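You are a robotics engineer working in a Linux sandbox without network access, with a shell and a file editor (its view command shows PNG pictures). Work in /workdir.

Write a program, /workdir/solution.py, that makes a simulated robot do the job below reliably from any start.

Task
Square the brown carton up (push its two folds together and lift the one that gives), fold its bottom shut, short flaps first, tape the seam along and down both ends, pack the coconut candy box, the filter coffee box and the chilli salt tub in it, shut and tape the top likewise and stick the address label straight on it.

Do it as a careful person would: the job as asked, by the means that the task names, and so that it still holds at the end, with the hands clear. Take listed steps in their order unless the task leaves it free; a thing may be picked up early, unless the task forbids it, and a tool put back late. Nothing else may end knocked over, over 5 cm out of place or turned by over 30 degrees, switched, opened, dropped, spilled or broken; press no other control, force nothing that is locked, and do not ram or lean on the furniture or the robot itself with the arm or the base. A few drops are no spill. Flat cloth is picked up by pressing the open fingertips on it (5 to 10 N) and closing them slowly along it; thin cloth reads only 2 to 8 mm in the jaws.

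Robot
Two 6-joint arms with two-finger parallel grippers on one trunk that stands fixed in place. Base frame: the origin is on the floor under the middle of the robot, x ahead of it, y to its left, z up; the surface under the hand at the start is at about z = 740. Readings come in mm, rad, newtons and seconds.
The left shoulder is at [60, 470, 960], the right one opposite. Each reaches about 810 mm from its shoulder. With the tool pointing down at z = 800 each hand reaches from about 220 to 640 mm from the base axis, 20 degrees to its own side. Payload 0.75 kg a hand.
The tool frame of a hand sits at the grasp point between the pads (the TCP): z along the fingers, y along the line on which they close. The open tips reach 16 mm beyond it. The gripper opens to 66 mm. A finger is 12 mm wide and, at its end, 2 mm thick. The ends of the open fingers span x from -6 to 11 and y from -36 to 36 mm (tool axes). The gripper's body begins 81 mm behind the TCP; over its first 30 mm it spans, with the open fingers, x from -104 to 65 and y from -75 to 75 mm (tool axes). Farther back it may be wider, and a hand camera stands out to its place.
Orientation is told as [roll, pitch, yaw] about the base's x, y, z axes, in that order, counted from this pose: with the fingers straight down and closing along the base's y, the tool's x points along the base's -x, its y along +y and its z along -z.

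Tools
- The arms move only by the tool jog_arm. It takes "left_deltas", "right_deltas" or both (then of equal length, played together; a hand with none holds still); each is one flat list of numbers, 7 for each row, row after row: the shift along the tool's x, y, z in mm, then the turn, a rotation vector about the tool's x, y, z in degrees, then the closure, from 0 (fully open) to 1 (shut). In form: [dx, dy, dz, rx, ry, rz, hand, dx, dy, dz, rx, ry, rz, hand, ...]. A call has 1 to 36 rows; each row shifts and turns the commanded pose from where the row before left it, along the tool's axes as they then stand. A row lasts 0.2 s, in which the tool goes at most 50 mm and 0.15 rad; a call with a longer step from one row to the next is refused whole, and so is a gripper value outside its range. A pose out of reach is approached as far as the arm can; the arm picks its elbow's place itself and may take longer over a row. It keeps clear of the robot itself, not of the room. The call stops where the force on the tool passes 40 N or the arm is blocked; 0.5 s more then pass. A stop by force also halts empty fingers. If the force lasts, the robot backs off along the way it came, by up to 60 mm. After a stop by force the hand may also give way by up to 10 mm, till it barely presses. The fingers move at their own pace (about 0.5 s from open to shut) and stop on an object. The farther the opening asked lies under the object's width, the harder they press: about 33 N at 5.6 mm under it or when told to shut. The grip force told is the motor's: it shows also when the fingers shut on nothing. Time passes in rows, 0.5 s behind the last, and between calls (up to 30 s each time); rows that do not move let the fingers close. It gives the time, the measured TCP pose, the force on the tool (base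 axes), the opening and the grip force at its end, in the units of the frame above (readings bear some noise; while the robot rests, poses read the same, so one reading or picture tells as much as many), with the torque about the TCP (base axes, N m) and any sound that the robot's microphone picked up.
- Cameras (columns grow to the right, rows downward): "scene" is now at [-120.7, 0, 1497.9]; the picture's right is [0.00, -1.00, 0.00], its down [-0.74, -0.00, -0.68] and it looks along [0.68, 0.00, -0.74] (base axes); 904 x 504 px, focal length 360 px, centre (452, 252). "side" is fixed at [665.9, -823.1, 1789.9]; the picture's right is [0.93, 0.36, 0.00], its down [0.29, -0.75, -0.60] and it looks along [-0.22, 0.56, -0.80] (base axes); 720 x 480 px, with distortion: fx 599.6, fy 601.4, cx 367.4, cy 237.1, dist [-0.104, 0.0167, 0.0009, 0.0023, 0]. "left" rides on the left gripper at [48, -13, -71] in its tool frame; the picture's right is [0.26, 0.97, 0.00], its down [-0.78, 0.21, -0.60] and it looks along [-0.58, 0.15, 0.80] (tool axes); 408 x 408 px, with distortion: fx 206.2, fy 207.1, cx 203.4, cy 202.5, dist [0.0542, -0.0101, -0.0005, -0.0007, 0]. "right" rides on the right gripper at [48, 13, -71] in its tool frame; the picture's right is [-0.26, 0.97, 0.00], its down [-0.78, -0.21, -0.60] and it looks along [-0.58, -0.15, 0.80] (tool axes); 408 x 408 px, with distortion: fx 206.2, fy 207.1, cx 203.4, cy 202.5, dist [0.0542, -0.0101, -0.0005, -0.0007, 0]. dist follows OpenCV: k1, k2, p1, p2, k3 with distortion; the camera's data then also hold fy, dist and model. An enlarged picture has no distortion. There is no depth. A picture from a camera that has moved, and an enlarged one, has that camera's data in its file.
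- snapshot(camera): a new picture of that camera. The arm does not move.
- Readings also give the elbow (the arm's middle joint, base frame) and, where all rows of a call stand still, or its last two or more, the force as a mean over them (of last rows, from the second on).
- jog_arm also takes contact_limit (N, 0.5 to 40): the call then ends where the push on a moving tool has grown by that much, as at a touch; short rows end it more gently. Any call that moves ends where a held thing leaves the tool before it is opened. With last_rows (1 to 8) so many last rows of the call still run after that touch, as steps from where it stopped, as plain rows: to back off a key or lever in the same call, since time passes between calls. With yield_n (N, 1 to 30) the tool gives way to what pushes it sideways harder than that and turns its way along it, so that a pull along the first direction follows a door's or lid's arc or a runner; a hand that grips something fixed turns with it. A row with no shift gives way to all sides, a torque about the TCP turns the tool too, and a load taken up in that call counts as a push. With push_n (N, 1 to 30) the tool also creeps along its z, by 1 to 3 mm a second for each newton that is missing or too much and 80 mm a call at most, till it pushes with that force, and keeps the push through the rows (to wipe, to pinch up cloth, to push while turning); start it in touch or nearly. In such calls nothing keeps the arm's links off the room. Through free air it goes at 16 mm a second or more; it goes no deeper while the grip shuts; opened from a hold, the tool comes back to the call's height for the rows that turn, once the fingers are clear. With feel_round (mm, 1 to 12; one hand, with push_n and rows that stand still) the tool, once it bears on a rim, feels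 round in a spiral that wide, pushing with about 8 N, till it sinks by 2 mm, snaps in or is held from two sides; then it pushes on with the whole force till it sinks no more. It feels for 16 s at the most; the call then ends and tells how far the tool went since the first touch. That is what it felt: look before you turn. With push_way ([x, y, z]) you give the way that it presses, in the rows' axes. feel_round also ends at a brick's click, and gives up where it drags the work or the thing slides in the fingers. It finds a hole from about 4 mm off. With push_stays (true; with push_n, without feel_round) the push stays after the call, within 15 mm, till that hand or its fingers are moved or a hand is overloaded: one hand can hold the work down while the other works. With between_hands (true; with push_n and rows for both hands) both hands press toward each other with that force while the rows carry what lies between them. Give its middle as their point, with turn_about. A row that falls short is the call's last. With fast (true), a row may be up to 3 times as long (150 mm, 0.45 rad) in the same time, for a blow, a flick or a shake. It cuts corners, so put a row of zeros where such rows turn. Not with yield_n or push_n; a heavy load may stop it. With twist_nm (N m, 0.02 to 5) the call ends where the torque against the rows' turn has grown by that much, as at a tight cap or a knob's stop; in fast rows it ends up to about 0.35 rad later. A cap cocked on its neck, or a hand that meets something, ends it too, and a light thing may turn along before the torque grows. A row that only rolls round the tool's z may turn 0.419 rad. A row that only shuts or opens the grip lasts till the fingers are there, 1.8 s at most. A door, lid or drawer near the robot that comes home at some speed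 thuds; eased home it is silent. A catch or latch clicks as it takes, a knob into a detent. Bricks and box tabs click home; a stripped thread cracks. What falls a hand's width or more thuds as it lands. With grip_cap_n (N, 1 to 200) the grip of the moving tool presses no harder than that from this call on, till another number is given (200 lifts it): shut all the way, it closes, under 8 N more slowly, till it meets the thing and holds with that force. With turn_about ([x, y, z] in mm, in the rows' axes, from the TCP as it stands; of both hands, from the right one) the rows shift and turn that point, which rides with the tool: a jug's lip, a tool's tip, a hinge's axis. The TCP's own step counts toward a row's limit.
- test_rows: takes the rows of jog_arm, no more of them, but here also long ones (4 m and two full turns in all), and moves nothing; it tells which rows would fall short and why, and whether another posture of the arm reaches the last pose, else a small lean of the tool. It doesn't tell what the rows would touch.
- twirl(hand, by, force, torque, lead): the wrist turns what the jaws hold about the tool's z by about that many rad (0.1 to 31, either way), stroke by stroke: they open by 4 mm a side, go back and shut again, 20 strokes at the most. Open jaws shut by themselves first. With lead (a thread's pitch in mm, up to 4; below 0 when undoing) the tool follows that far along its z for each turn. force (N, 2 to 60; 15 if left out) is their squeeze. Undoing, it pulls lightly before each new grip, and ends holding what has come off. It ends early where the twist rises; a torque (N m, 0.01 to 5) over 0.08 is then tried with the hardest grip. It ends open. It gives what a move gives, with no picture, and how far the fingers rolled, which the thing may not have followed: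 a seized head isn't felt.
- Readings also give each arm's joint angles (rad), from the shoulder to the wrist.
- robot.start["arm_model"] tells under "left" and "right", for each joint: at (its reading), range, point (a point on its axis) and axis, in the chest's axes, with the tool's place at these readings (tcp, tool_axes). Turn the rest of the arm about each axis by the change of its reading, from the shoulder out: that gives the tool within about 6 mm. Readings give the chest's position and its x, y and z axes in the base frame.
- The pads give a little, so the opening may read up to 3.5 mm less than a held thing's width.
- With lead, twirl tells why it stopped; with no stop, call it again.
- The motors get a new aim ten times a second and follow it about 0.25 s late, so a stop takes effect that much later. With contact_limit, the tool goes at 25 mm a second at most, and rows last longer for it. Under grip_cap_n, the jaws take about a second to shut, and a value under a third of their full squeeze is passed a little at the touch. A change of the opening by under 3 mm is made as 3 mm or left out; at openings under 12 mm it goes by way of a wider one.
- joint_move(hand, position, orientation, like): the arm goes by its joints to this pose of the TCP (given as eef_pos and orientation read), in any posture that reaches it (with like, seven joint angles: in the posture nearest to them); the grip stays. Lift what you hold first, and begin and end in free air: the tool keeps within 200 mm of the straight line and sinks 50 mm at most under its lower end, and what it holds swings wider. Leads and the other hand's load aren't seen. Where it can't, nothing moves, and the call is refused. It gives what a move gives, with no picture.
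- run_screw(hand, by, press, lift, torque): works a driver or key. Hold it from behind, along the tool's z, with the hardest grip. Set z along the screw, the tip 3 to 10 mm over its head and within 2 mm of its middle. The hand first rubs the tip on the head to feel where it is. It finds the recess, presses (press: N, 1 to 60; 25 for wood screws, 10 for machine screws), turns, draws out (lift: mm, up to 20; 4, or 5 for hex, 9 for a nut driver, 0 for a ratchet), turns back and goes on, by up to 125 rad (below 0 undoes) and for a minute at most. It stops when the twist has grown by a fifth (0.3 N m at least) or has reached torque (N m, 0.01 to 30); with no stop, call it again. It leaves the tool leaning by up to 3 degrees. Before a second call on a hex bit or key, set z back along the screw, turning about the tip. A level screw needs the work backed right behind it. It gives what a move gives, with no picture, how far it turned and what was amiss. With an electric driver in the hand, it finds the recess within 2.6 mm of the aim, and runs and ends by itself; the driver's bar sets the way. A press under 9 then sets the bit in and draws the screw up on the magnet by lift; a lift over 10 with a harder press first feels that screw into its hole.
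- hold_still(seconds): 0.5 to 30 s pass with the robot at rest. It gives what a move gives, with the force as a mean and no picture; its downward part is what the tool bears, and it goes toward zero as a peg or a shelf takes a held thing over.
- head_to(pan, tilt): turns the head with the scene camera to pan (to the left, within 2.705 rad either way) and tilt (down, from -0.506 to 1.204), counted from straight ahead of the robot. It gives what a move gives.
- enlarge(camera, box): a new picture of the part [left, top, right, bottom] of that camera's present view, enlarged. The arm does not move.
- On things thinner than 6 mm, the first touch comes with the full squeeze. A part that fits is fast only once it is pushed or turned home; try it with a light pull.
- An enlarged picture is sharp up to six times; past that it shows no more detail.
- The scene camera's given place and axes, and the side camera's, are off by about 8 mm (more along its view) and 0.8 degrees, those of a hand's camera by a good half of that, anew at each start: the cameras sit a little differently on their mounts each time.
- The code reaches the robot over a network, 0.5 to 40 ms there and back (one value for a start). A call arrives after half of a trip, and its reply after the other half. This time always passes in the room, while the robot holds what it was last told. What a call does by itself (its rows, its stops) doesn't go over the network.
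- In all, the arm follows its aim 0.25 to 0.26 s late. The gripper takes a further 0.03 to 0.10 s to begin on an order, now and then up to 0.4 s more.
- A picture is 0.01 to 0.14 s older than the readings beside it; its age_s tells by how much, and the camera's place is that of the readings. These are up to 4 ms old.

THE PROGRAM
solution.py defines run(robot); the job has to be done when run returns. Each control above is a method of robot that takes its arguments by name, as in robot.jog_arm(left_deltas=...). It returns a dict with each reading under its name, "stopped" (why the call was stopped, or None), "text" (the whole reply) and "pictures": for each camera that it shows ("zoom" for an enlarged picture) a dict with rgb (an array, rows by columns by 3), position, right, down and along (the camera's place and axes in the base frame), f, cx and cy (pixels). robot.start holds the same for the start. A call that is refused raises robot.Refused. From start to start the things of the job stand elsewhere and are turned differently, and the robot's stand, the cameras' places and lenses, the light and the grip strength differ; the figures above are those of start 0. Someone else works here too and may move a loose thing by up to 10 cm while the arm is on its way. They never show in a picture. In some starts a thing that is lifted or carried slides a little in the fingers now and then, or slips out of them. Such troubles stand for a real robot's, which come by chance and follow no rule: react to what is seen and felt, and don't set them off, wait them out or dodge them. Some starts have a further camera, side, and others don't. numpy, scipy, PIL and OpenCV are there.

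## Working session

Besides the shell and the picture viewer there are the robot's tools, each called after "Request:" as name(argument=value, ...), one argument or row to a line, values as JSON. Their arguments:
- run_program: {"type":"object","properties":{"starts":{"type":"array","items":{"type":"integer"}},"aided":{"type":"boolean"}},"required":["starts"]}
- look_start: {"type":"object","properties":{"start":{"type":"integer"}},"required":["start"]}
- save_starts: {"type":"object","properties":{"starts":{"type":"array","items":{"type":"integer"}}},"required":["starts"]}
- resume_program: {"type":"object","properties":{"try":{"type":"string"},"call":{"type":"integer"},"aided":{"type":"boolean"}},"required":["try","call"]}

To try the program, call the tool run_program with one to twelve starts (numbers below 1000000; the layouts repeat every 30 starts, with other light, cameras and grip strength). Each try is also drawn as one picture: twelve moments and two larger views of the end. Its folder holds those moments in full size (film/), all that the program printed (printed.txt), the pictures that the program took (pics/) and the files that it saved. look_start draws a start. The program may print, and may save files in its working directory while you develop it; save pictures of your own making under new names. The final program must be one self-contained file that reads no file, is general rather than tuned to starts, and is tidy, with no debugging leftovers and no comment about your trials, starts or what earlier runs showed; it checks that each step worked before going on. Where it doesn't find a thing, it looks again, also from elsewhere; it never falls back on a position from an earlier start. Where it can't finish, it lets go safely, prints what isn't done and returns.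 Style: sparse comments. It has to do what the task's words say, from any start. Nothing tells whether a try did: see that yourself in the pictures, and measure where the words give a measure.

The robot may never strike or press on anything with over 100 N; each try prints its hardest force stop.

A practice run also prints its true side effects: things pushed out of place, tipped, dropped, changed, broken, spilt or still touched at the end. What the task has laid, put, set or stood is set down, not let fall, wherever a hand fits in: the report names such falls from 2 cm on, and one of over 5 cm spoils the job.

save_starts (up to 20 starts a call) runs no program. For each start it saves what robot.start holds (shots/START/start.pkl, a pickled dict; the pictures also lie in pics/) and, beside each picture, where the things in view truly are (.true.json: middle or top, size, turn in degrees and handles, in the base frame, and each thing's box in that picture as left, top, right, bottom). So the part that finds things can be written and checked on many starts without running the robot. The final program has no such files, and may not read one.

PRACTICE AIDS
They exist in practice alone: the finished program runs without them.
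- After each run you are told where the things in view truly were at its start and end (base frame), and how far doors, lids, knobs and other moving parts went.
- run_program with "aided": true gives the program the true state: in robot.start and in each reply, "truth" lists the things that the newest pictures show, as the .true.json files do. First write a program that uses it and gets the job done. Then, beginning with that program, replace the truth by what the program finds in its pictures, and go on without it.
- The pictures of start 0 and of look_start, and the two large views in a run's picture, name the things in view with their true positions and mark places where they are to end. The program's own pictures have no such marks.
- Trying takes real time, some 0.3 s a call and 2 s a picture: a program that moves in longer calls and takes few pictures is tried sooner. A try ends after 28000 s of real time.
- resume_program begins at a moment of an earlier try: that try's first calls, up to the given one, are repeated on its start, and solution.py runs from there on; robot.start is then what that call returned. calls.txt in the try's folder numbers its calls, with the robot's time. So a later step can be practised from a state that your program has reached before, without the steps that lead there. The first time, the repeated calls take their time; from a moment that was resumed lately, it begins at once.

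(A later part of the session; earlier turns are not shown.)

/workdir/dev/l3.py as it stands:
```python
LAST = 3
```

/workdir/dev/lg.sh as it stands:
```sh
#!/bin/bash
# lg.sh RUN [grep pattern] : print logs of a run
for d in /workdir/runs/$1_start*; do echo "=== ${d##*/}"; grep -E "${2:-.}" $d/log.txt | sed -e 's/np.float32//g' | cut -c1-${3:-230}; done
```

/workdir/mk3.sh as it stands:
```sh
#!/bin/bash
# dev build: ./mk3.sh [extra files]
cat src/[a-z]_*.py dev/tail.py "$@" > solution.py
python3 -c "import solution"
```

Request:
run_program(
  starts=[0,17,26,127,11,114],
  aided=true,
)

```text
start 0: the program ran to its end; ended at 287 s after 237 calls; force stops 1, the hardest at 41 N; side effects: parcel right is still touched; parcel front bottom is still touched; picture: runs/071_start0/film.png
truly, at the start (base frame, mm): brown carton middle [382.0, -109.0, 742.0], turned -57.0 degrees; coconut candy box middle [323.0, 93.0, 757.0], turned 1.0 degrees; brown carton inside top [345.0, -133.0, 823.0], turned -57.0 degrees; filter coffee box middle [441.0, 300.0, 760.0], turned -16.0 degrees; chilli salt tub middle [332.0, 209.0, 763.0], turned -111.0 degrees; address label middle [472.0, 144.0, 815.0], turned -115.0 degrees; brown carton left wall middle [366.0, -84.0, 748.0], turned to 2.0 degrees (shut 90.0, open 0.0); brown carton left top flap middle [440.0, -37.0, 748.0], turned to 0.0 degrees (shut 90.0, open 0.0); brown carton left bottom flap middle [292.0, -131.0, 748.0], turned to 0.0 degrees (shut 90.0, open 0.0); brown carton front top flap middle [459.0, -60.0, 742.0], turned to 0.0 degrees (shut 90.0, open 0.0); brown carton front bottom flap middle [305.0, -158.0, 742.0], turned to 0.0 degrees (shut 90.0, open 0.0); brown carton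 back wall middle [468.0, -244.0, 751.0], turned to 178.0 degrees (shut 90.0, open 0.0); brown carton back top flap middle [545.0, -195.0, 751.0], turned to 0.0 degrees (shut 90.0, open 0.0); brown carton back bottom flap middle [391.0, -293.0, 751.0], turned to 0.0 degrees (shut 90.0, open 0.0); brown carton right wall middle [484.0, -269.0, 745.0], turned to 2.0 degrees (shut 90.0, open 0.0); brown carton right top flap middle [558.0, -222.0, 745.0], turned to -0.0 degrees (shut 90.0, open 0.0)
truly, at the end (base frame, mm): brown carton middle [320.0, -384.0, 832.0], turned -77.0 degrees; coconut candy box middle [317.0, 105.0, 757.0], turned 11.0 degrees; brown carton inside top [278.0, -329.0, 895.0], turned -77.0 degrees; filter coffee box middle [441.0, 300.0, 760.0], turned -16.0 degrees; chilli salt tub middle [332.0, 209.0, 763.0], turned -111.0 degrees; address label middle [473.0, 147.0, 815.0], turned -114.0 degrees; brown carton right wall middle [342.0, -415.0, 977.0], turned to 79.0 degrees (shut 90.0, open 0.0); brown carton back wall middle [329.0, -290.0, 966.0], turned to 101.0 degrees (shut 90.0, open 0.0); brown carton right top flap middle [429.0, -407.0, 966.0], turned to 0.0 degrees (shut 90.0, open 0.0); brown carton right bottom flap middle [256.0, -423.0, 988.0], turned to 0.0 degrees (shut 90.0, open 0.0); brown carton back top flap middle [419.0, -281.0, 954.0], turned to 0.0 degrees (shut 90.0, open 0.0); brown carton back bottom flap middle [239.0, -298.0, 977.0], turned to 0.0 degrees (shut 90.0, open 0.0); brown carton front top flap middle [410.0, -374.0, 821.0], turned to 1.6 degrees (shut 90.0, open 0.0); brown carton front bottom flap middle [230.0, -392.0, 843.0], turned to -0.4 degrees (shut 90.0, open 0.0); brown carton left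 wall middle [307.0, -259.0, 820.0], turned to 79.0 degrees (shut 90.0, open 0.0); brown carton left top flap middle [394.0, -251.0, 810.0], turned to 1.3 degrees (shut 90.0, open 0.0)
truly, parts that move: brown carton left wall turns from 90 (shut) to 0 (open) degrees: 2 at the start, 2 to 135 on the way, 79 at the end; brown carton left top flap turns from 90 (shut) to 0 (open) degrees: 0 at the start, 0 to 2.2 on the way, 1.3 at the end; brown carton left bottom flap turns from 90 (shut) to 0 (open) degrees: 0 at the start, 0 to 1.5 on the way, 1.3 at the end; brown carton front top flap turns from 90 (shut) to 0 (open) degrees: 0 at the start, 0 to 1.6 on the way, 1.6 at the end; brown carton front bottom flap turns from 90 (shut) to 0 (open) degrees: 0 at the start, -0.4 to 0.5 on the way, -0.4 at the end; brown carton back wall turns from 90 (shut) to 0 (open) degrees: 178 at the start, 45 to 178 on the way, 101 at the end; brown carton back top flap turns from 90 (shut) to 0 (open) degrees: 0 at the start, 0 to 0 on the way, 0 at the end; brown carton back bottom flap turns from 90 (shut) to 0 (open) degrees: 0 at the start, 0 to 0 on the way, 0 at the end
Trouble squaring the carton up: the carton is not square.
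Trouble squaring the carton up: the carton is not square.
Trouble squaring the carton up: stopped in row 8 (right hand): the force on the tool passed its limit at 41 N (the readings are from after the stop); the commanded pose is now the measured one.
Trouble standing it bottom up: the right arm has no way through [[417.0, -497.0, 983.0], [411.0, -462.0, 863.0], [407.0, -434.0, 923.0], [407.0, -420.0, 954.0], [406.0, -406.0, 956.0], [406.0, -391.0, 957.0], [406.0, -376.0, 958.0], [405.0, -362.0, 960.0], [405.0, -347.0, 961.0], [405.0, -405.0, 911.0]].
Trouble standing it bottom up: the right arm has no way through [[401.0, -569.0, 983.0], [394.0, -534.0, 863.0], [388.0, -507.0, 923.0], [391.0, -481.0, 954.0], [394.0, -454.0, 956.0], [397.0, -428.0, 957.0], [399.0, -401.0, 958.0], [402.0, -374.0, 960.0], [405.0, -347.0, 961.0], [405.0, -405.0, 911.0]].
Trouble standing it bottom up: the right arm has no way through [[382.0, -564.0, 983.0], [379.0, -529.0, 863.0], [376.0, -501.0, 923.0], [381.0, -476.0, 954.0], [386.0, -450.0, 956.0], [391.0, -424.0, 957.0], [395.0, -399.0, 958.0], [400.0, -373.0, 960.0], [405.0, -347.0, 961.0], [405.0, -405.0, 911.0]].
Not done: standing it bottom up, folding the bottom shut, taping the bottom, turning the carton upright, packing the goods, folding the top shut, taping the top, sticking the label on.

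start 17: the program ran to its end; ended at 177 s after 145 calls; force stops 0; side effects: none; picture: runs/071_start17/film.png
truly, at the start (base frame, mm): brown carton middle [408.0, -176.0, 742.0], turned -78.0 degrees; coconut candy box middle [555.0, 61.0, 757.0], turned -11.0 degrees; brown carton inside top [365.0, -186.0, 823.0], turned -78.0 degrees; filter coffee box middle [400.0, 81.0, 760.0], turned 79.0 degrees; chilli salt tub middle [388.0, 233.0, 763.0], turned 100.0 degrees; address label middle [572.0, 192.0, 815.0], turned -102.0 degrees; brown carton left wall middle [402.0, -147.0, 748.0], turned to 2.0 degrees (shut 90.0, open 0.0); brown carton left bottom flap middle [316.0, -165.0, 748.0], turned to 0.0 degrees (shut 90.0, open 0.0); brown carton front bottom flap middle [319.0, -195.0, 742.0], turned to 0.0 degrees (shut 90.0, open 0.0); brown carton left top flap middle [488.0, -129.0, 748.0], turned to 0.0 degrees (shut 90.0, open 0.0); brown carton front top flap middle [498.0, -157.0, 742.0], turned to 0.0 degrees (shut 90.0, open 0.0); brown carton back wall middle [441.0, -333.0, 751.0], turned to 178.0 degrees (shut 90.0, open 0.0); brown carton back bottom flap middle [352.0, -352.0, 751.0], turned to 0.0 degrees (shut 90.0, open 0.0); brown carton back top flap middle [531.0, -314.0, 751.0], turned to 0.0 degrees (shut 90.0, open 0.0); label feeder middle [598.0, 187.0, 777.0], turned -102.0 degrees; red tape gun middle [533.0, -502.0, 769.0], turned 28.0 degrees
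truly, at the end (base frame, mm): brown carton middle [287.0, -236.0, 871.0], turned -91.0 degrees; coconut candy box middle [555.0, 61.0, 757.0], turned -11.0 degrees; brown carton inside top [368.0, -238.0, 916.0], turned -91.0 degrees; filter coffee box middle [393.0, 49.0, 760.0], turned 78.0 degrees; chilli salt tub middle [388.0, 233.0, 763.0], turned 100.0 degrees; address label middle [572.0, 192.0, 815.0], turned -102.0 degrees; brown carton left bottom flap middle [371.0, -124.0, 959.0], turned to 0.0 degrees (shut 90.0, open 0.0); brown carton right bottom flap middle [366.0, -347.0, 959.0], turned to -0.0 degrees (shut 90.0, open 0.0); brown carton left wall middle [371.0, -124.0, 871.0], turned to 91.4 degrees (shut 90.0, open 0.0); brown carton right wall middle [366.0, -347.0, 871.0], turned to 91.4 degrees (shut 90.0, open 0.0); brown carton left top flap middle [371.0, -124.0, 784.0], turned to -0.0 degrees (shut 90.0, open 0.0); brown carton right top flap middle [366.0, -347.0, 784.0], turned to -0.0 degrees (shut 90.0, open 0.0); brown carton back bottom flap middle [450.0, -235.0, 963.0], turned to 0.0 degrees (shut 90.0, open 0.0); brown carton back wall middle [450.0, -235.0, 871.0], turned to 88.6 degrees (shut 90.0, open 0.0); red tape gun middle [533.0, -502.0, 769.0], turned 28.0 degrees; brown carton front bottom flap middle [287.0, -236.0, 963.0], turned to 0.6 degrees (shut 90.0, open 0.0)
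truly, parts that move: brown carton left wall turns from 90 (shut) to 0 (open) degrees: 2 at the start, 2 to 135 on the way, 91.4 at the end; brown carton left bottom flap turns from 90 (shut) to 0 (open) degrees: 0 at the start, 0 to 0 on the way, 0 at the end; brown carton front bottom flap turns from 90 (shut) to 0 (open) degrees: 0 at the start, 0 to 0.6 on the way, 0.6 at the end; brown carton left top flap turns from 90 (shut) to 0 (open) degrees: 0 at the start, 0 to 0 on the way, -0 at the end; brown carton front top flap turns from 90 (shut) to 0 (open) degrees: 0 at the start, -0.6 to 0 on the way, -0.6 at the end; brown carton back wall turns from 90 (shut) to 0 (open) degrees: 178 at the start, 45 to 178 on the way, 88.6 at the end; brown carton back bottom flap turns from 90 (shut) to 0 (open) degrees: 0 at the start, 0 to 0 on the way, 0 at the end; brown carton back top flap turns from 90 (shut) to 0 (open) degrees: 0 at the start, 0 to 1 on the way, 1 at the end

start 26: the program ran to its end; ended at 180 s after 184 calls; force stops 5, the hardest at 40 N; side effects: none; picture: runs/071_start26/film.png
truly, at the start (base frame, mm): coconut candy box middle [573.0, 41.0, 757.0], turned 162.0 degrees; brown carton inside top [405.0, -120.0, 823.0], turned -90.0 degrees; filter coffee box middle [383.0, 49.0, 760.0], turned -111.0 degrees; chilli salt tub middle [466.0, 280.0, 763.0], turned 131.0 degrees; address label middle [555.0, 160.0, 815.0], turned -90.0 degrees; brown carton back bottom flap middle [359.0, -280.0, 751.0], turned to 0.0 degrees (shut 90.0, open 0.0); brown carton front bottom flap middle [359.0, -120.0, 742.0], turned to 0.0 degrees (shut 90.0, open 0.0); brown carton left bottom flap middle [363.0, -90.0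, 748.0], turned to 0.0 degrees (shut 90.0, open 0.0); brown carton back wall middle [450.0, -280.0, 751.0], turned to 178.0 degrees (shut 90.0, open 0.0); brown carton left wall middle [450.0, -90.0, 748.0], turned to 2.0 degrees (shut 90.0, open 0.0); brown carton right bottom flap middle [363.0, -310.0, 745.0], turned to -0.0 degrees (shut 90.0, open 0.0); brown carton right wall middle [450.0, -310.0, 745.0], turned to 2.0 degrees (shut 90.0, open 0.0); brown carton back top flap middle [541.0, -280.0, 751.0], turned to 0.0 degrees (shut 90.0, open 0.0); brown carton front top flap middle [541.0, -120.0, 742.0], turned to 0.0 degrees (shut 90.0, open 0.0); brown carton left top flap middle [537.0, -90.0, 748.0], turned to 0.0 degrees (shut 90.0, open 0.0); brown carton right top flap middle [538.0, -310.0, 745.0], turned to -0.0 degrees (shut 90.0, open 0.0)
truly, at the end (base frame, mm): coconut candy box middle [573.0, 41.0, 757.0], turned 162.0 degrees; brown carton inside top [338.0, -171.0, 823.0], turned -91.0 degrees; filter coffee box middle [383.0, 49.0, 760.0], turned -111.0 degrees; chilli salt tub middle [466.0, 280.0, 763.0], turned 131.0 degrees; address label middle [555.0, 160.0, 815.0], turned -90.0 degrees; brown carton back top flap middle [472.0, -332.0, 751.0], turned to 0.0 degrees (shut 90.0, open 0.0); brown carton right top flap middle [468.0, -362.0, 745.0], turned to -0.0 degrees (shut 90.0, open 0.0); brown carton back wall middle [381.0, -331.0, 751.0], turned to 178.0 degrees (shut 90.0, open 0.0); brown carton right wall middle [381.0, -361.0, 745.0], turned to 2.0 degrees (shut 90.0, open 0.0); red tape gun middle [469.0, -536.0, 769.0], turned 10.0 degrees; brown carton back bottom flap middle [290.0, -330.0, 751.0], turned to 0.0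 degrees (shut 90.0, open 0.0); brown carton right bottom flap middle [293.0, -360.0, 745.0], turned to -0.0 degrees (shut 90.0, open 0.0); brown carton front top flap middle [474.0, -172.0, 742.0], turned to 0.0 degrees (shut 90.0, open 0.0); brown carton left top flap middle [470.0, -142.0, 748.0], turned to 0.0 degrees (shut 90.0, open 0.0); label feeder middle [581.0, 160.0, 777.0], turned -90.0 degrees; brown carton left wall middle [383.0, -141.0, 748.0], turned to 2.0 degrees (shut 90.0, open 0.0)
truly, parts that move: brown carton back bottom flap turns from 90 (shut) to 0 (open) degrees: 0 at the start, 0 to 0 on the way, 0 at the end; brown carton front bottom flap turns from 90 (shut) to 0 (open) degrees: 0 at the start, 0 to 0 on the way, 0 at the end; brown carton left bottom flap turns from 90 (shut) to 0 (open) degrees: 0 at the start, 0 to 0 on the way, 0 at the end; brown carton back wall turns from 90 (shut) to 0 (open) degrees: 178 at the start, 178 to 178 on the way, 178 at the end; brown carton left wall turns from 90 (shut) to 0 (open) degrees: 2 at the start, 2 to 2 on the way, 2 at the end; brown carton right bottom flap turns from 90 (shut) to 0 (open) degrees: -0 at the start, -0 to -0 on the way, -0 at the end; brown carton right wall turns from 90 (shut) to 0 (open) degrees: 2 at the start, 2 to 2 on the way, 2 at the end; brown carton back top flap turns from 90 (shut) to 0 (open) degrees: 0 at the start, 0 to 0 on the way, 0 at the end
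Trouble squaring the carton up: stopped in row 10 (left hand): the force on the tool passed its limit at 40 N (the readings are from after the stop); the commanded pose is now the measured one.
Trouble squaring the carton up: stopped in row 12 (left hand): the force on the tool passed its limit at 40 N (the readings are from after the stop); the commanded pose is now the measured one.
Trouble squaring the carton up: stopped in row 12 (left hand): the force on the tool passed its limit at 40 N (the readings are from after the stop); the commanded pose is now the measured one.
Trouble squaring the carton up: stopped in row 11 (left hand): the force on the tool passed its limit at 40 N (the readings are from after the stop); the commanded pose is now the measured one.
Trouble squaring the carton up: stopped in row 12 (left hand): the force on the tool passed its limit at 40 N (the readings are from after the stop); the commanded pose is now the measured one.
Not done: squaring the carton up, standing it bottom up, folding the bottom shut, taping the bottom, turning the carton upright, packing the goods, folding the top shut, taping the top, sticking the label on.

start 127: the program ran to its end; ended at 59 s after 84 calls; force stops 0; side effects: none; picture: runs/071_start127/film.png
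truly, at the start (base frame, mm): brown carton middle [347.0, -118.0, 742.0], turned -95.0 degrees; coconut candy box middle [360.0, 51.0, 757.0], turned -9.0 degrees; brown carton inside top [303.0, -114.0, 823.0], turned -95.0 degrees; filter coffee box middle [319.0, 148.0, 760.0], turned -3.0 degrees; chilli salt tub middle [326.0, 280.0, 763.0], turned 38.0 degrees; address label middle [495.0, 152.0, 815.0], turned -95.0 degrees; brown carton left wall middle [350.0, -88.0, 748.0], turned to 2.0 degrees (shut 90.0, open 0.0); brown carton left bottom flap middle [263.0, -80.0, 748.0], turned to 0.0 degrees (shut 90.0, open 0.0); brown carton front bottom flap middle [256.0, -110.0, 742.0], turned to 0.0 degrees (shut 90.0, open 0.0); brown carton left top flap middle [437.0, -95.0, 748.0], turned to 0.0 degrees (shut 90.0, open 0.0); brown carton front top flap middle [438.0, -126.0, 742.0], turned to 0.0 degrees (shut 90.0, open 0.0); brown carton back wall middle [333.0, -277.0, 751.0], turned to 178.0 degrees (shut 90.0, open 0.0); brown carton back bottom flap middle [242.0, -269.0, 751.0], turned to 0.0 degrees (shut 90.0, open 0.0); brown carton back top flap middle [424.0, -285.0, 751.0], turned to 0.0 degrees (shut 90.0, open 0.0); label feeder middle [521.0, 150.0, 777.0], turned -95.0 degrees; brown carton right wall middle [331.0, -307.0, 745.0], turned to 2.0 degrees (shut 90.0, open 0.0)
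truly, at the end (base frame, mm): brown carton middle [347.0, -118.0, 742.0], turned -95.0 degrees; coconut candy box middle [360.0, 51.0, 757.0], turned -9.0 degrees; brown carton inside top [303.0, -114.0, 823.0], turned -95.0 degrees; filter coffee box middle [319.0, 148.0, 760.0], turned -3.0 degrees; chilli salt tub middle [326.0, 280.0, 763.0], turned 38.0 degrees; address label middle [495.0, 152.0, 815.0], turned -95.0 degrees; red tape gun middle [456.0, -538.0, 769.0], turned 4.0 degrees; brown carton right top flap middle [418.0, -315.0, 745.0], turned to -0.0 degrees (shut 90.0, open 0.0); brown carton back top flap middle [424.0, -285.0, 751.0], turned to 0.0 degrees (shut 90.0, open 0.0); brown carton right wall middle [331.0, -307.0, 745.0], turned to 2.0 degrees (shut 90.0, open 0.0); brown carton back wall middle [333.0, -277.0, 751.0], turned to 178.0 degrees (shut 90.0, open 0.0); brown carton right bottom flap middle [244.0, -299.0, 745.0], turned to -0.0 degrees (shut 90.0, open 0.0); brown carton back bottom flap middle [242.0, -269.0, 751.0], turned to 0.0 degrees (shut 90.0, open 0.0); label feeder middle [521.0, 150.0, 777.0], turned -95.0 degrees; leaflet middle [680.0, -169.0, 873.0], turned -88.0 degrees; brown carton front top flap middle [438.0, -126.0, 742.0], turned to 0.0 degrees (shut 90.0, open 0.0)
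truly, parts that move: brown carton left wall turns from 90 (shut) to 0 (open) degrees: 2 at the start, 2 to 2 on the way, 2 at the end; brown carton left bottom flap turns from 90 (shut) to 0 (open) degrees: 0 at the start, 0 to 0 on the way, 0 at the end; brown carton front bottom flap turns from 90 (shut) to 0 (open) degrees: 0 at the start, 0 to 0 on the way, 0 at the end; brown carton left top flap turns from 90 (shut) to 0 (open) degrees: 0 at the start, 0 to 0 on the way, 0 at the end; brown carton front top flap turns from 90 (shut) to 0 (open) degrees: 0 at the start, 0 to 0 on the way, 0 at the end; brown carton back wall turns from 90 (shut) to 0 (open) degrees: 178 at the start, 178 to 178 on the way, 178 at the end; brown carton back bottom flap turns from 90 (shut) to 0 (open) degrees: 0 at the start, 0 to 0 on the way, 0 at the end; brown carton back top flap turns from 90 (shut) to 0 (open) degrees: 0 at the start, 0 to 0 on the way, 0 at the end
Trouble squaring the carton up: the left arm has no way through [[359.0, -34.0, 870.0], [359.0, -34.0, 785.0], [359.0, -34.0, 748.0], [416.0, -46.0, 748.0], [473.0, -57.0, 748.0], [531.0, -69.0, 748.0], [588.0, -80.0, 748.0]].
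Trouble squaring the carton up: the left arm has no way through [[359.0, -34.0, 870.0], [359.0, -34.0, 785.0], [359.0, -34.0, 748.0], [416.0, -46.0, 748.0], [473.0, -57.0, 748.0], [531.0, -69.0, 748.0], [588.0, -80.0, 748.0]].
Trouble squaring the carton up: the left arm has no way through [[359.0, -34.0, 870.0], [359.0, -34.0, 785.0], [359.0, -34.0, 748.0], [416.0, -46.0, 748.0], [473.0, -57.0, 748.0], [531.0, -69.0, 748.0], [588.0, -80.0, 748.0]].
Trouble squaring the carton up: the left arm has no way through [[359.0, -34.0, 870.0], [359.0, -34.0, 785.0], [359.0, -34.0, 748.0], [416.0, -46.0, 748.0], [473.0, -57.0, 748.0], [531.0, -69.0, 748.0], [588.0, -80.0, 748.0]].
Trouble squaring the carton up: the left arm has no way through [[359.0, -34.0, 870.0], [359.0, -34.0, 785.0], [359.0, -34.0, 748.0], [416.0, -46.0, 748.0], [473.0, -57.0, 748.0], [531.0, -69.0, 748.0], [588.0, -80.0, 748.0]].
Not done: squaring the carton up, standing it bottom up, folding the bottom shut, taping the bottom, turning the carton upright, packing the goods, folding the top shut, taping the top, sticking the label on.

start 11: the program ran to its end; ended at 176 s after 182 calls; force stops 5, the hardest at 45 N; side effects: none; picture: runs/071_start11/film.png
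truly, at the start (base frame, mm): brown carton middle [447.0, -99.0, 742.0], turned -83.0 degrees; coconut candy box middle [392.0, 90.0, 757.0], turned -6.0 degrees; brown carton inside top [402.0, -104.0, 823.0], turned -83.0 degrees; filter coffee box middle [498.0, 270.0, 760.0], turned -174.0 degrees; chilli salt tub middle [526.0, 96.0, 763.0], turned -132.0 degrees; address label middle [658.0, 167.0, 815.0], turned -79.0 degrees; brown carton back bottom flap middle [376.0, -269.0, 751.0], turned to 0.0 degrees (shut 90.0, open 0.0); brown carton front bottom flap middle [356.0, -110.0, 742.0], turned to 0.0 degrees (shut 90.0, open 0.0); brown carton back wall middle [467.0, -257.0, 751.0], turned to 178.0 degrees (shut 90.0, open 0.0); brown carton left bottom flap middle [356.0, -80.0, 748.0], turned to 0.0 degrees (shut 90.0, open 0.0); brown carton left wall middle [443.0, -69.0, 748.0], turned to 2.0 degrees (shut 90.0, open 0.0); brown carton back top flap middle [557.0, -246.0, 751.0], turned to 0.0 degrees (shut 90.0, open 0.0); brown carton front top flap middle [537.0, -87.0, 742.0], turned to 0.0 degrees (shut 90.0, open 0.0); brown carton left top flap middle [530.0, -58.0, 748.0], turned to 0.0 degrees (shut 90.0, open 0.0); leaflet middle [764.0, -168.0, 873.0], turned -91.0 degrees
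truly, at the end (base frame, mm): brown carton middle [402.0, -125.0, 742.0], turned -89.0 degrees; coconut candy box middle [392.0, 90.0, 757.0], turned -6.0 degrees; brown carton inside top [357.0, -125.0, 823.0], turned -89.0 degrees; filter coffee box middle [498.0, 270.0, 760.0], turned -174.0 degrees; chilli salt tub middle [526.0, 96.0, 763.0], turned -132.0 degrees; address label middle [658.0, 167.0, 815.0], turned -79.0 degrees; brown carton back top flap middle [495.0, -283.0, 751.0], turned to 0.0 degrees (shut 90.0, open 0.0); brown carton back wall middle [404.0, -285.0, 751.0], turned to 178.0 degrees (shut 90.0, open 0.0); brown carton back bottom flap middle [313.0, -286.0, 751.0], turned to 0.0 degrees (shut 90.0, open 0.0); red tape gun middle [576.0, -530.0, 769.0], turned 2.0 degrees; brown carton front top flap middle [493.0, -123.0, 742.0], turned to 0.0 degrees (shut 90.0, open 0.0); brown carton left top flap middle [488.0, -93.0, 748.0], turned to 0.0 degrees (shut 90.0, open 0.0); brown carton left wall middle [401.0, -95.0, 748.0], turned to 2.0 degrees (shut 90.0, open 0.0); label feeder middle [684.0, 173.0, 777.0], turned -79.0 degrees; leaflet middle [764.0, -168.0, 873.0], turned -91.0 degrees; brown carton front bottom flap middle [310.0, -126.0, 742.0], turned to 0.0 degrees (shut 90.0, open 0.0)
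truly, parts that move: brown carton back bottom flap turns from 90 (shut) to 0 (open) degrees: 0 at the start, 0 to 0 on the way, 0 at the end; brown carton front bottom flap turns from 90 (shut) to 0 (open) degrees: 0 at the start, 0 to 0 on the way, 0 at the end; brown carton back wall turns from 90 (shut) to 0 (open) degrees: 178 at the start, 178 to 178 on the way, 178 at the end; brown carton left bottom flap turns from 90 (shut) to 0 (open) degrees: 0 at the start, 0 to 0 on the way, 0 at the end; brown carton left wall turns from 90 (shut) to 0 (open) degrees: 2 at the start, 2 to 2 on the way, 2 at the end; brown carton back top flap turns from 90 (shut) to 0 (open) degrees: 0 at the start, 0 to 0 on the way, 0 at the end; brown carton front top flap turns from 90 (shut) to 0 (open) degrees: 0 at the start, 0 to 0 on the way, 0 at the end; brown carton left top flap turns from 90 (shut) to 0 (open) degrees: 0 at the start, 0 to 0 on the way, 0 at the end
Trouble squaring the carton up: stopped in row 10 (left hand): the force on the tool passed its limit at 40 N (the readings are from after the stop); the commanded pose is now the measured one.
Trouble squaring the carton up: stopped in row 11 (left hand): the force on the tool passed its limit at 40 N (the readings are from after the stop); the commanded pose is now the measured one.
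Trouble squaring the carton up: stopped in row 11 (left hand): the force on the tool passed its limit at 45 N (the readings are from after the stop); the commanded pose is now the measured one.
Trouble squaring the carton up: stopped in row 10 (left hand): the force on the tool passed its limit at 40 N (the readings are from after the stop); the commanded pose is now the measured one.
Trouble squaring the carton up: stopped in row 10 (left hand): the force on the tool passed its limit at 40 N (the readings are from after the stop); the commanded pose is now the measured one.
Not done: squaring the carton up, standing it bottom up, folding the bottom shut, taping the bottom, turning the carton upright, packing the goods, folding the top shut, taping the top, sticking the label on.

start 114: the program ran to its end; ended at 234 s after 211 calls; force stops 3, the hardest at 46 N; side effects: none; picture: runs/071_start114/film.png
truly, at the start (base frame, mm): brown carton middle [436.0, -91.0, 742.0], turned -89.0 degrees; coconut candy box middle [429.0, 98.0, 757.0], turned 16.0 degrees; brown carton inside top [391.0, -92.0, 823.0], turned -89.0 degrees; filter coffee box middle [434.0, 245.0, 760.0], turned -141.0 degrees; chilli salt tub middle [316.0, 316.0, 763.0], turned 62.0 degrees; address label middle [587.0, 222.0, 815.0], turned -111.0 degrees; brown carton left bottom flap middle [348.0, -63.0, 748.0], turned to 0.0 degrees (shut 90.0, open 0.0); brown carton front bottom flap middle [344.0, -93.0, 742.0], turned to 0.0 degrees (shut 90.0, open 0.0); brown carton left wall middle [435.0, -61.0, 748.0], turned to 2.0 degrees (shut 90.0, open 0.0); brown carton back bottom flap middle [347.0, -253.0, 751.0], turned to 0.0 degrees (shut 90.0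, open 0.0); brown carton right bottom flap middle [352.0, -283.0, 745.0], turned to -0.0 degrees (shut 90.0, open 0.0); brown carton back wall middle [438.0, -251.0, 751.0], turned to 178.0 degrees (shut 90.0, open 0.0); brown carton left top flap middle [523.0, -60.0, 748.0], turned to 0.0 degrees (shut 90.0, open 0.0); brown carton front top flap middle [527.0, -90.0, 742.0], turned to 0.0 degrees (shut 90.0, open 0.0); brown carton right wall middle [439.0, -282.0, 745.0], turned to 2.0 degrees (shut 90.0, open 0.0); brown carton back top flap middle [530.0, -250.0, 751.0], turned to 0.0 degrees (shut 90.0, open 0.0)
truly, at the end (base frame, mm): brown carton middle [285.0, -237.0, 871.0], turned -93.0 degrees; coconut candy box middle [428.0, 91.0, 757.0], turned 21.0 degrees; brown carton inside top [367.0, -241.0, 916.0], turned -93.0 degrees; filter coffee box middle [434.0, 245.0, 760.0], turned -141.0 degrees; chilli salt tub middle [316.0, 316.0, 763.0], turned 62.0 degrees; address label middle [587.0, 222.0, 815.0], turned -111.0 degrees; brown carton left bottom flap middle [373.0, -125.0, 959.0], turned to -0.0 degrees (shut 90.0, open 0.0); brown carton right bottom flap middle [362.0, -348.0, 959.0], turned to -0.0 degrees (shut 90.0, open 0.0); brown carton left wall middle [373.0, -125.0, 871.0], turned to 93.4 degrees (shut 90.0, open 0.0); brown carton right wall middle [362.0, -348.0, 871.0], turned to 93.4 degrees (shut 90.0, open 0.0); brown carton left top flap middle [373.0, -125.0, 784.0], turned to 0.0 degrees (shut 90.0, open 0.0); brown carton right top flap middle [362.0, -348.0, 784.0], turned to -0.0 degrees (shut 90.0, open 0.0); red tape gun middle [500.0, -433.0, 769.0], turned 5.0 degrees; brown carton back bottom flap middle [449.0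, -236.0, 963.0], turned to 0.0 degrees (shut 90.0, open 0.0); brown carton back wall middle [449.0, -236.0, 871.0], turned to 86.6 degrees (shut 90.0, open 0.0); brown carton front bottom flap middle [285.0, -237.0, 963.0], turned to 0.1 degrees (shut 90.0, open 0.0)
truly, parts that move: brown carton left bottom flap turns from 90 (shut) to 0 (open) degrees: 0 at the start, 0 to 0 on the way, -0 at the end; brown carton front bottom flap turns from 90 (shut) to 0 (open) degrees: 0 at the start, 0 to 0.1 on the way, 0.1 at the end; brown carton left wall turns from 90 (shut) to 0 (open) degrees: 2 at the start, 2 to 134.8 on the way, 93.4 at the end; brown carton back bottom flap turns from 90 (shut) to 0 (open) degrees: 0 at the start, 0 to 0 on the way, 0 at the end; brown carton right bottom flap turns from 90 (shut) to 0 (open) degrees: -0 at the start, -0 to -0 on the way, -0 at the end; brown carton back wall turns from 90 (shut) to 0 (open) degrees: 178 at the start, 45.2 to 178 on the way, 86.6 at the end; brown carton left top flap turns from 90 (shut) to 0 (open) degrees: 0 at the start, 0 to 0 on the way, 0 at the end; brown carton front top flap turns from 90 (shut) to 0 (open) degrees: 0 at the start, 0 to 0 on the way, 0 at the end
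Trouble squaring the carton up: stopped in row 10 (left hand): the force on the tool passed its limit at 40 N (the readings are from after the stop); the commanded pose is now the measured one.
Trouble squaring the carton up: stopped in row 12 (left hand): the force on the tool passed its limit at 40 N (the readings are from after the stop); the commanded pose is now the measured one.
Trouble squaring the carton up: stopped in row 12 (left hand): the force on the tool passed its limit at 46 N (the readings are from after the stop); the commanded pose is now the measured one.
```

```bash
cd /workdir
dev/lg.sh 071 . 200 | grep -v "^Trouble\|^Not done" | awk '!seen[substr($0,1,24)]++' | head -120
```

```text
=== 071_start0
q1.00 good green [0.94 0.59] good card [0.93 0.76] good red [0.98 0.76 0.56 0.46] errors candy [8.3 -6.5] -0.5 salt [11.3 -6.6] 21.0 coffee [12.7 -7.7] -0.5 tape [0.3 -8.4] -2.0 label [10.2 -9] -0.7 w
edge 224.0
MARK survey 51 t 54
goal [375 -90 740] [-4, -1]
q0.99 flat [388.8 -119.8 32 2 0] | true [382.0, -109.0, 742.0] 33.0 tilt 0 wall 2.0
q1.00 q1.00 flat [381.1 -84.5 0.2 2 0] | true [375.0, -76.0, 742.0] 1.0 tilt 0 wall 2.0
q1.00 q1.00 touch left [756.9 755.6 754.7 753.3 753.2 751.5 751.4] aim 737.0; touch right [752.6 749.5 746.6 743.2 743.1 742.8 742.4] aim 738.0; cal 28 0.64 [0.8 -2.2 1] [0.5 0 -0.4 -3.7 -3.1 -0.6] [-
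q0.98 pushed l [-11 -5 -9] F[-3 10 4] w0 r [-1 3 0] F[-6 -9 6] w0
sweep 0 l [-10 -5 -10] F[-1 16 2] w0 r [5 0 3] F[-5 -19 0] w0
q0.99 lying [373.6 -84.8 4.5 12.8 -1.1] | true [372.0, -76.0, 742.0] 4.0 tilt 0 wall 13.8
top l [-10 -5 -9] F[2 -1 3] w0 r [-2 2 1] F[-2 -4 -4] w0 | true [370.0, -79.0, 745.0] 3.0 tilt 1 wall 69.2
q0.98 lying [370.1 -83.8 2.5 20 0] | true [368.0, -76.0, 742.0] 3.0 tilt 0 wall 22.1
q0.98 lying [369.6 -83.8 2.5 20.4 0] | true [368.0, -76.0, 742.0] 3.0 tilt 0 wall 22.1
risen l [2 0 -1] F[8 -9 -2] w0 r [-2 2 0] F[-8 -4 0] w38 | true [376.0, -212.0, 746.0] 1.0 tilt 2 wall 97.1
over l [-2 0 1] F[4 -3 -4] w0 r [-1 6 2] F[-5 -5 1] w38 | true [376.0, -75.0, 742.0] 1.0 tilt 0 wall 37.1
q0.98 lying [377 -81 0.5 35.6 0] | true [376.0, -75.0, 742.0] 1.0 tilt 0 wall 37.1
  FAILED call 117 t 143 l [-3 0 0] F[4 -3 -3] w0 r [1 0 -3] F[0 1 -5] w38 | true [377 -139 792] 1.0 tilt 0 wall 37.1 bot [0, 0, 0, 0] top [0, 0, 0, 0] ['square:1052']
q0.97 lying [377 -82 0.5 35.4 0] | true [376.0, -75.0, 742.0] 1.0 tilt 0 wall 37.1
q0.97 lying [377 -82.5 0.5 35.4 0] | true [376.0, -75.0, 742.0] 1.0 tilt 0 wall 37.1
risen l [-3 -3 -2] F[8 -7 -8] w0 r [-3 1 -3] F[-8 -5 0] w38 | true [374.0, -215.0, 744.0] 1.0 tilt 1 wall 99.3
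over l [-1 1 -4] F[5 -3 -4] w0 r [1 6 -1] F[-5 -3 1] w38 | true [371.0, -83.0, 742.0] 2.0 tilt 0 wall 39.3
q0.97 lying [371 -92 1 39 0] | true [371.0, -83.0, 742.0] 2.0 tilt 0 wall 39.3
  FAILED call 147 t 183 l [0 1 -3] F[4 -4 -3] w0 r [-1 -1 -1] F[0 1 -5] w38 | true [374 -146 794] 2.0 tilt 0 wall 39.3 bot [0, 0, 0, 0] top [0, 0, 0, 0] ['square:1052']
q0.97 lying [372 -91 1 38.2 0] | true [371.0, -83.0, 742.0] 2.0 tilt 0 wall 39.3
q0.97 lying [372 -92 1 38.2 0] | true [371.0, -83.0, 742.0] 2.0 tilt 0 wall 39.3
risen l [-3 -4 -1] F[7 -8 -8] w0 r [-3 0 -1] F[-8 -5 1] w38 | true [375.0, -216.0, 745.0] 1.0 tilt 2 wall 98.7
STOP 172 stopped in row 8 (right hand): the force on the tool passed its limit at 41 N (the readings are from after the stop); the commande
  FAILED call 172 t 211 l [-1 -2 0] F[-1 1 0] w0 r [0 0 0] F[5 2 3] w38 | true [380 -90 810] 2.0 tilt 0 wall 56.3 bot [0, 0, 0, 0] top [0, 2, 0, 0] ['square:1046', 'go:267', 'play:373']
q0.96 lying [378 -54 0.5 42 0] | true [377.0, -45.0, 742.0] 2.0 tilt 0 wall 41.9
q0.96 lying [378 -54.5 0.5 42 0] | true [377.0, -45.0, 742.0] 2.0 tilt 0 wall 41.9
risen l [4 4 -4] F[6 -3 -1] w0 r [3 9 11] F[-7 -2 14] w40 | true [384.0, -207.0, 742.0] 1.0 tilt 0 wall 98.3
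over l [0 2 -1] F[3 -3 -3] w0 r [5 5 7] F[-4 -7 14] w41 | true [385.0, -213.0, 742.0] 1.0 tilt 0 wall 135.0
q0.97 lying [391 -332 8 94.5 0] | true [380.0, -340.0, 775.0] 2.0 tilt 18 wall 95.8
MARK square_up 203 t 252
q0.97 lying [391 -334 9 94.9 0] | true [381.0, -344.0, 776.0] 2.0 tilt 18 wall 96.8
  FAILED call 212 t 265 l [-2 -2 -6] F[-3 6 1] w58 r [3 -3 -2] F[2 0 3] w41 | true [325 -336 901] 15.0 tilt 45 wall 78.9 bot [0, 1, 0, 0] top [0, 1, 1, 0] ['enter:380', 'enter:315']
q0.98 lying [361.5 -382.5 12 82.9 0] | true [323.0, -383.0, 833.0] 15.0 tilt 45 wall 79.1
  FAILED call 222 t 273 l [-2 -1 -12] F[-2 5 1] w58 r [3 -3 -3] F[1 -1 1] w41 | true [326 -337 900] 14.0 tilt 46 wall 78.6 bot [0, 1, 0, 0] top [0, 1, 1, 0] ['enter:380', 'enter:315']
q0.98 lying [364.5 -379.5 5.5 85.1 0] | true [321.0, -383.0, 832.0] 13.0 tilt 46 wall 78.7
  FAILED call 232 t 282 l [-4 -1 -12] F[-2 4 -1] w58 r [2 -3 -3] F[2 -1 2] w41 | true [325 -337 899] 13.0 tilt 46 wall 79.0 bot [0, 1, 0, 0] top [0, 1, 1, 0] ['enter:380', 'enter:315']
=== 071_start11
q1.00 good green [0.92 0.59] good card [0.92 0.8] good red [0.81 0.69 0.98 0.69 0.51 0.48] errors candy [5.8 -3] 0.0 salt [7.2 -4.6] 42.0 coffee [7.1 -2.9] -1.5 tape [-0.2 -7.1] -0.8 label [8 -5.5] 0.
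edge 298.0
goal [404 -130 740] [19, 39]
q1.00 flat [449.9 -103.9 6.5 2 0] | true [447.0, -99.0, 742.0] 7.0 tilt 0 wall 2.0
q1.00 q1.00 flat [402.6 -129.6 0 2 0] | true [402.0, -125.0, 742.0] 1.0 tilt 0 wall 2.0
q1.00 STOP 87 stopped in row 10 (left hand): the force on the tool passed its limit at 40 N (the readings are from after the stop); the commande
  FAILED call 87 t 92 l [0 0 0] F[3 -4 -1] w0 r [0 0 0] F[-2 0 2] w0  ['crack:982', 'both:376', 'play:373']
q0.99 lying [399.8 -128.5 0.2 2 0] | true [402.0, -125.0, 742.0] 1.0 tilt 0 wall 2.0
q1.00 flat [400.2 -128.6 0 2 0] | true [402.0, -125.0, 742.0] 1.0 tilt 0 wall 2.0
q1.00 q1.00 STOP 109 stopped in row 11 (left hand): the force on the tool passed its limit at 40 N (the readings are from after the stop); the commande
  FAILED call 109 t 111 l [0 0 0] F[2 -1 3] w0 r [0 0 0] F[-2 0 3] w0  ['crack:982', 'both:376', 'play:373']
q1.00 flat [399.7 -128.6 0.2 2 0] | true [402.0, -125.0, 742.0] 1.0 tilt 0 wall 2.0
q1.00 q1.00 STOP 131 stopped in row 11 (left hand): the force on the tool passed its limit at 45 N (the readings are from after the stop); the commande
  FAILED call 131 t 130 l [0 0 0] F[3 -5 0] w0 r [0 0 0] F[-1 -1 4] w0  ['crack:982', 'both:376', 'play:373']
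q0.99 lying [400.2 -128.8 0.2 2 0] | true [402.0, -125.0, 742.0] 1.0 tilt 0 wall 2.0
q1.00 flat [399.7 -128.3 0.2 2 0] | true [402.0, -125.0, 742.0] 1.0 tilt 0 wall 2.0
q1.00 q1.00 STOP 153 stopped in row 10 (left hand): the force on the tool passed its limit at 40 N (the readings are from after the stop); the commande
  FAILED call 153 t 149 l [0 0 0] F[4 -5 -1] w0 r [0 0 0] F[-3 0 4] w0  ['crack:982', 'both:376', 'play:373']
q1.00 flat [400.2 -128.7 0 2 0] | true [402.0, -125.0, 742.0] 1.0 tilt 0 wall 2.0
q1.00 q1.00 STOP 175 stopped in row 10 (left hand): the force on the tool passed its limit at 40 N (the readings are from after the stop); the commande
  FAILED call 175 t 168 l [0 0 0] F[6 -7 -1] w0 r [0 0 0] F[-2 0 4] w0  ['crack:982', 'both:376', 'play:373']
=== 071_start114
q1.00 good green [0.91 0.53] good card [0.91 0.75] good red [0.97 0.68 0.71 0.59 0.56 0.48 0.51 0.51 0.47 0.49] errors candy [4.3 3.1] -0.5 salt [3.6 1.8] 28.0 coffee [3.3 1.7] -0.5 tape [9.5 1.8] 0.0
edge 254.0
goal [375 -110 740] [11, 1]
q1.00 flat [442.3 -89.9 1 2 0] | true [436.0, -91.0, 742.0] 1.0 tilt 0 wall 2.0
q1.00 q1.00 flat [370 -108.1 1.2 2 0] | true [366.0, -110.0, 742.0] 1.0 tilt 0 wall 2.0
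q1.00 q1.00 touch right [752 748.7 746.3 745.1 744.3 744.1 743.8] aim 738.0; touch left [750.2 747.8 744.3 743.7 739.3 738.3 739.2 739.2] aim 734.5; cal 26 0.68 [4.3 1.2 -11.9] [0.3 -0.4 0.5 -0.3 -0.9
q1.00 STOP 89 stopped in row 10 (left hand): the force on the tool passed its limit at 40 N (the readings are from after the stop); the commande
  FAILED call 89 t 93 l [0 0 0] F[1 -3 0] w0 r [0 0 0] F[-1 1 2] w0 | true [368 -190 746] 1.0 tilt 0 wall 2.0 bot [0, 0, 0, 0] top [0, 0, 0, -99] ['crack:982', 'both:376', 'play:373']
q1.00 lying [370.7 -107.8 1.2 2 0] | true [366.0, -110.0, 742.0] 1.0 tilt 0 wall 2.0
q1.00 flat [370.5 -107.1 1.2 2 0] | true [366.0, -110.0, 742.0] 1.0 tilt 0 wall 2.0
q1.00 q1.00 STOP 111 stopped in row 12 (left hand): the force on the tool passed its limit at 40 N (the readings are from after the stop); the commande
  FAILED call 111 t 113 l [0 0 0] F[0 -2 1] w0 r [0 0 0] F[0 -1 4] w0 | true [368 -190 746] 1.0 tilt 0 wall 2.0 bot [0, 0, 0, 0] top [0, 0, 0, 0] ['crack:982', 'both:376', 'play:373']
q1.00 lying [370.6 -107.9 1.5 1.6 0] | true [366.0, -110.0, 742.0] 1.0 tilt 0 wall 2.0
q1.00 flat [370.5 -107.6 1 2 0] | true [366.0, -110.0, 742.0] 1.0 tilt 0 wall 2.0
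q1.00 q1.00 STOP 133 stopped in row 12 (left hand): the force on the tool passed its limit at 46 N (the readings are from after the stop); the commande
  FAILED call 133 t 133 l [0 0 0] F[2 -1 4] w1 r [0 0 0] F[0 0 3] w0 | true [368 -190 746] 1.0 tilt 0 wall 2.0 bot [0, 0, 0, 0] top [0, 0, 0, 0] ['crack:982', 'both:376', 'play:373']
q0.99 lying [370.4 -107.9 1.2 2 0] | true [366.0, -110.0, 742.0] 1.0 tilt 0 wall 2.0
q1.00 flat [370.6 -107.6 1 2 0] | true [366.0, -110.0, 742.0] 1.0 tilt 0 wall 2.0
q1.00 q1.00 pushed l [2 0 0] F[-5 17 14] w0 r [-1 -1 1] F[0 -5 5] w0
sweep 0 l [3 -1 0] F[1 19 12] w0 r [4 0 1] F[-2 -19 -2] w0
q1.00 lying [370.9 -107 1.5 14.8 -1.5] | true [366.0, -108.0, 742.0] 1.0 tilt 0 wall 12.5
top l [3 -1 0] F[-2 9 11] w0 r [-1 4 1] F[-2 -4 -3] w0 | true [368.0, -111.0, 743.0] 2.0 tilt 1 wall 69.5
q0.99 lying [371.4 -107 2 23.4 0] | true [368.0, -109.0, 742.0] 2.0 tilt 0 wall 22.2
risen l [-3 -2 -4] F[8 -10 -9] w0 r [-1 1 -1] F[-6 -4 2] w39 | true [369.0, -221.0, 750.0] 2.0 tilt 3 wall 102.0
over l [-2 1 -1] F[5 -4 -3] w0 r [-1 8 3] F[-2 -2 3] w39 | true [372.0, -209.0, 742.0] 1.0 tilt 0 wall 134.8
q0.99 lying [376 -209.5 1 91.5 0] | true [372.0, -210.0, 742.0] 1.0 tilt 0 wall 91.0
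MARK square_up 185 t 200
q0.99 lying [375.5 -209.5 0.8 91.5 0] | true [372.0, -210.0, 742.0] 1.0 tilt 0 wall 91.0
squeeze l [4 2 -1] F[-7 27 6] w58 r [2 -3 -2] F[3 -19 0] w58 | true [374 -208 824] 1.0 tilt 0 wall 90.0 bot [0, 0, 0, 0] top [0, 0, 0, 0]
rolled l [5 3 -6] F[-9 26 2] w58 r [0 -1 -1] F[-7 -14 2] w58 | true [366 -236 960] -2.0 tilt 90 wall 92.8 bot [0, 0, 0, 0] top [0, 0, 0, 0]
down l [8 3 3] F[-8 28 7] w58 r [0 -1 6] F[-5 -15 12] w58 | true [368 -236 872] -3.0 tilt 90 wall 93.6 bot [0, 0, 0, 0] top [0, 0, 0, 0]
box [372.5 -235.5 -2.2 92.2] 0.99 | true [368 -236 871] -3.0 tilt 90 wall 93.4 bot [0, 0, 0, 0] top [1, 0, 0, 0]
MARK stand 211 t 234
=== 071_start127
q1.00 good green [0.84 0.57] good card [0.89 0.73] good red [0.72 0.72 0.96 0.68] errors candy [5.9 4.5] 0.0 salt [4.4 4.1] -38.0 coffee [3.5 4.2] 0.5 tape [9.3 3.3] -0.8 label [4.3 4.7] 0.2 work [578
edge 482.0
goal [588 -160 740] [9, 8]
q1.00 flat [351.8 -113.9 -5 2 0] | true [347.0, -118.0, 742.0] -5.0 tilt 0 wall 2.0
  FAILED call 53 t 54 l [-3 -1 -9] F[2 0 0] w66 r [-2 0 -9] F[4 -1 1] w66 | true [340 -198 746] -5.0 tilt 0 wall 2.0 bot [0, 0, 0, 0] top [0, 0, 0, 0] ['make_room:954', 'enter:380', 'enter:315']
q1.00 lying [352.8 -114.4 -4.8 1.2 0] | true [347.0, -118.0, 742.0] -5.0 tilt 0 wall 2.0
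  FAILED call 60 t 54 l [-3 -1 -9] F[2 0 0] w66 r [-2 0 -9] F[4 -1 1] w66 | true [340 -198 746] -5.0 tilt 0 wall 2.0 bot [0, 0, 0, 0] top [0, 0, 0, 0] ['make_room:954', 'enter:380', 'enter:315']
  FAILED call 67 t 54 l [-3 -1 -9] F[2 0 0] w66 r [-2 0 -9] F[4 -1 1] w66 | true [340 -198 746] -5.0 tilt 0 wall 2.0 bot [0, 0, 0, 0] top [0, 0, 0, 0] ['make_room:954', 'enter:380', 'enter:315']
  FAILED call 74 t 54 l [-3 -1 -9] F[2 0 0] w66 r [-2 0 -9] F[4 -1 1] w66 | true [340 -198 746] -5.0 tilt 0 wall 2.0 bot [0, 0, 0, 0] top [0, 0, 0, 0] ['make_room:954', 'enter:380', 'enter:315']
  FAILED call 81 t 54 l [-3 -1 -9] F[2 0 0] w66 r [-2 0 -9] F[4 -1 1] w66 | true [340 -198 746] -5.0 tilt 0 wall 2.0 bot [0, 0, 0, 0] top [0, 0, 0, 0] ['make_room:954', 'enter:380', 'enter:315']
=== 071_start17
q1.00 good green [0.93 0.6] good card [0.93 0.79] good red [0.98 0.85 0.54 0.48] errors candy [5.1 1.5] 1.0 salt [5.3 1.2] -10.0 coffee [3.6 0.1] -1.0 tape [3.9 1.1] 0.0 label [4.8 0.9] -0.0 work [365
MARK survey 51 t 55
goal [375 -140 740] [10, 57]
q1.00 flat [413.5 -177.2 11.5 2 0] | true [408.0, -176.0, 742.0] 12.0 tilt 0 wall 2.0
q1.00 q1.00 flat [379.2 -138.7 -0.2 2 0] | true [376.0, -139.0, 742.0] 0.0 tilt 0 wall 2.0
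q1.00 pushed l [3 2 1] F[-7 20 16] w0 r [-2 3 1] F[1 -11 5] w0
sweep 0 l [3 1 0] F[-3 24 14] w0 r [1 1 0] F[1 -16 -3] w0
q1.00 lying [383.1 -136.3 0.2 13.1 -0.9] | true [379.0, -136.0, 742.0] 0.0 tilt 0 wall 12.2
top l [4 1 0] F[-2 11 13] w0 r [-1 4 -1] F[1 -3 -5] w0 | true [379.0, -139.0, 743.0] 0.0 tilt 0 wall 69.3
q0.99 lying [382.1 -136.8 0.2 23 0] | true [380.0, -138.0, 742.0] 0.0 tilt 0 wall 22.2
risen l [16 -4 27] F[8 -3 8] w0 r [-2 4 1] F[-6 -4 0] w40 | true [380.0, -219.0, 765.0] -4.0 tilt 12 wall 110.8
```

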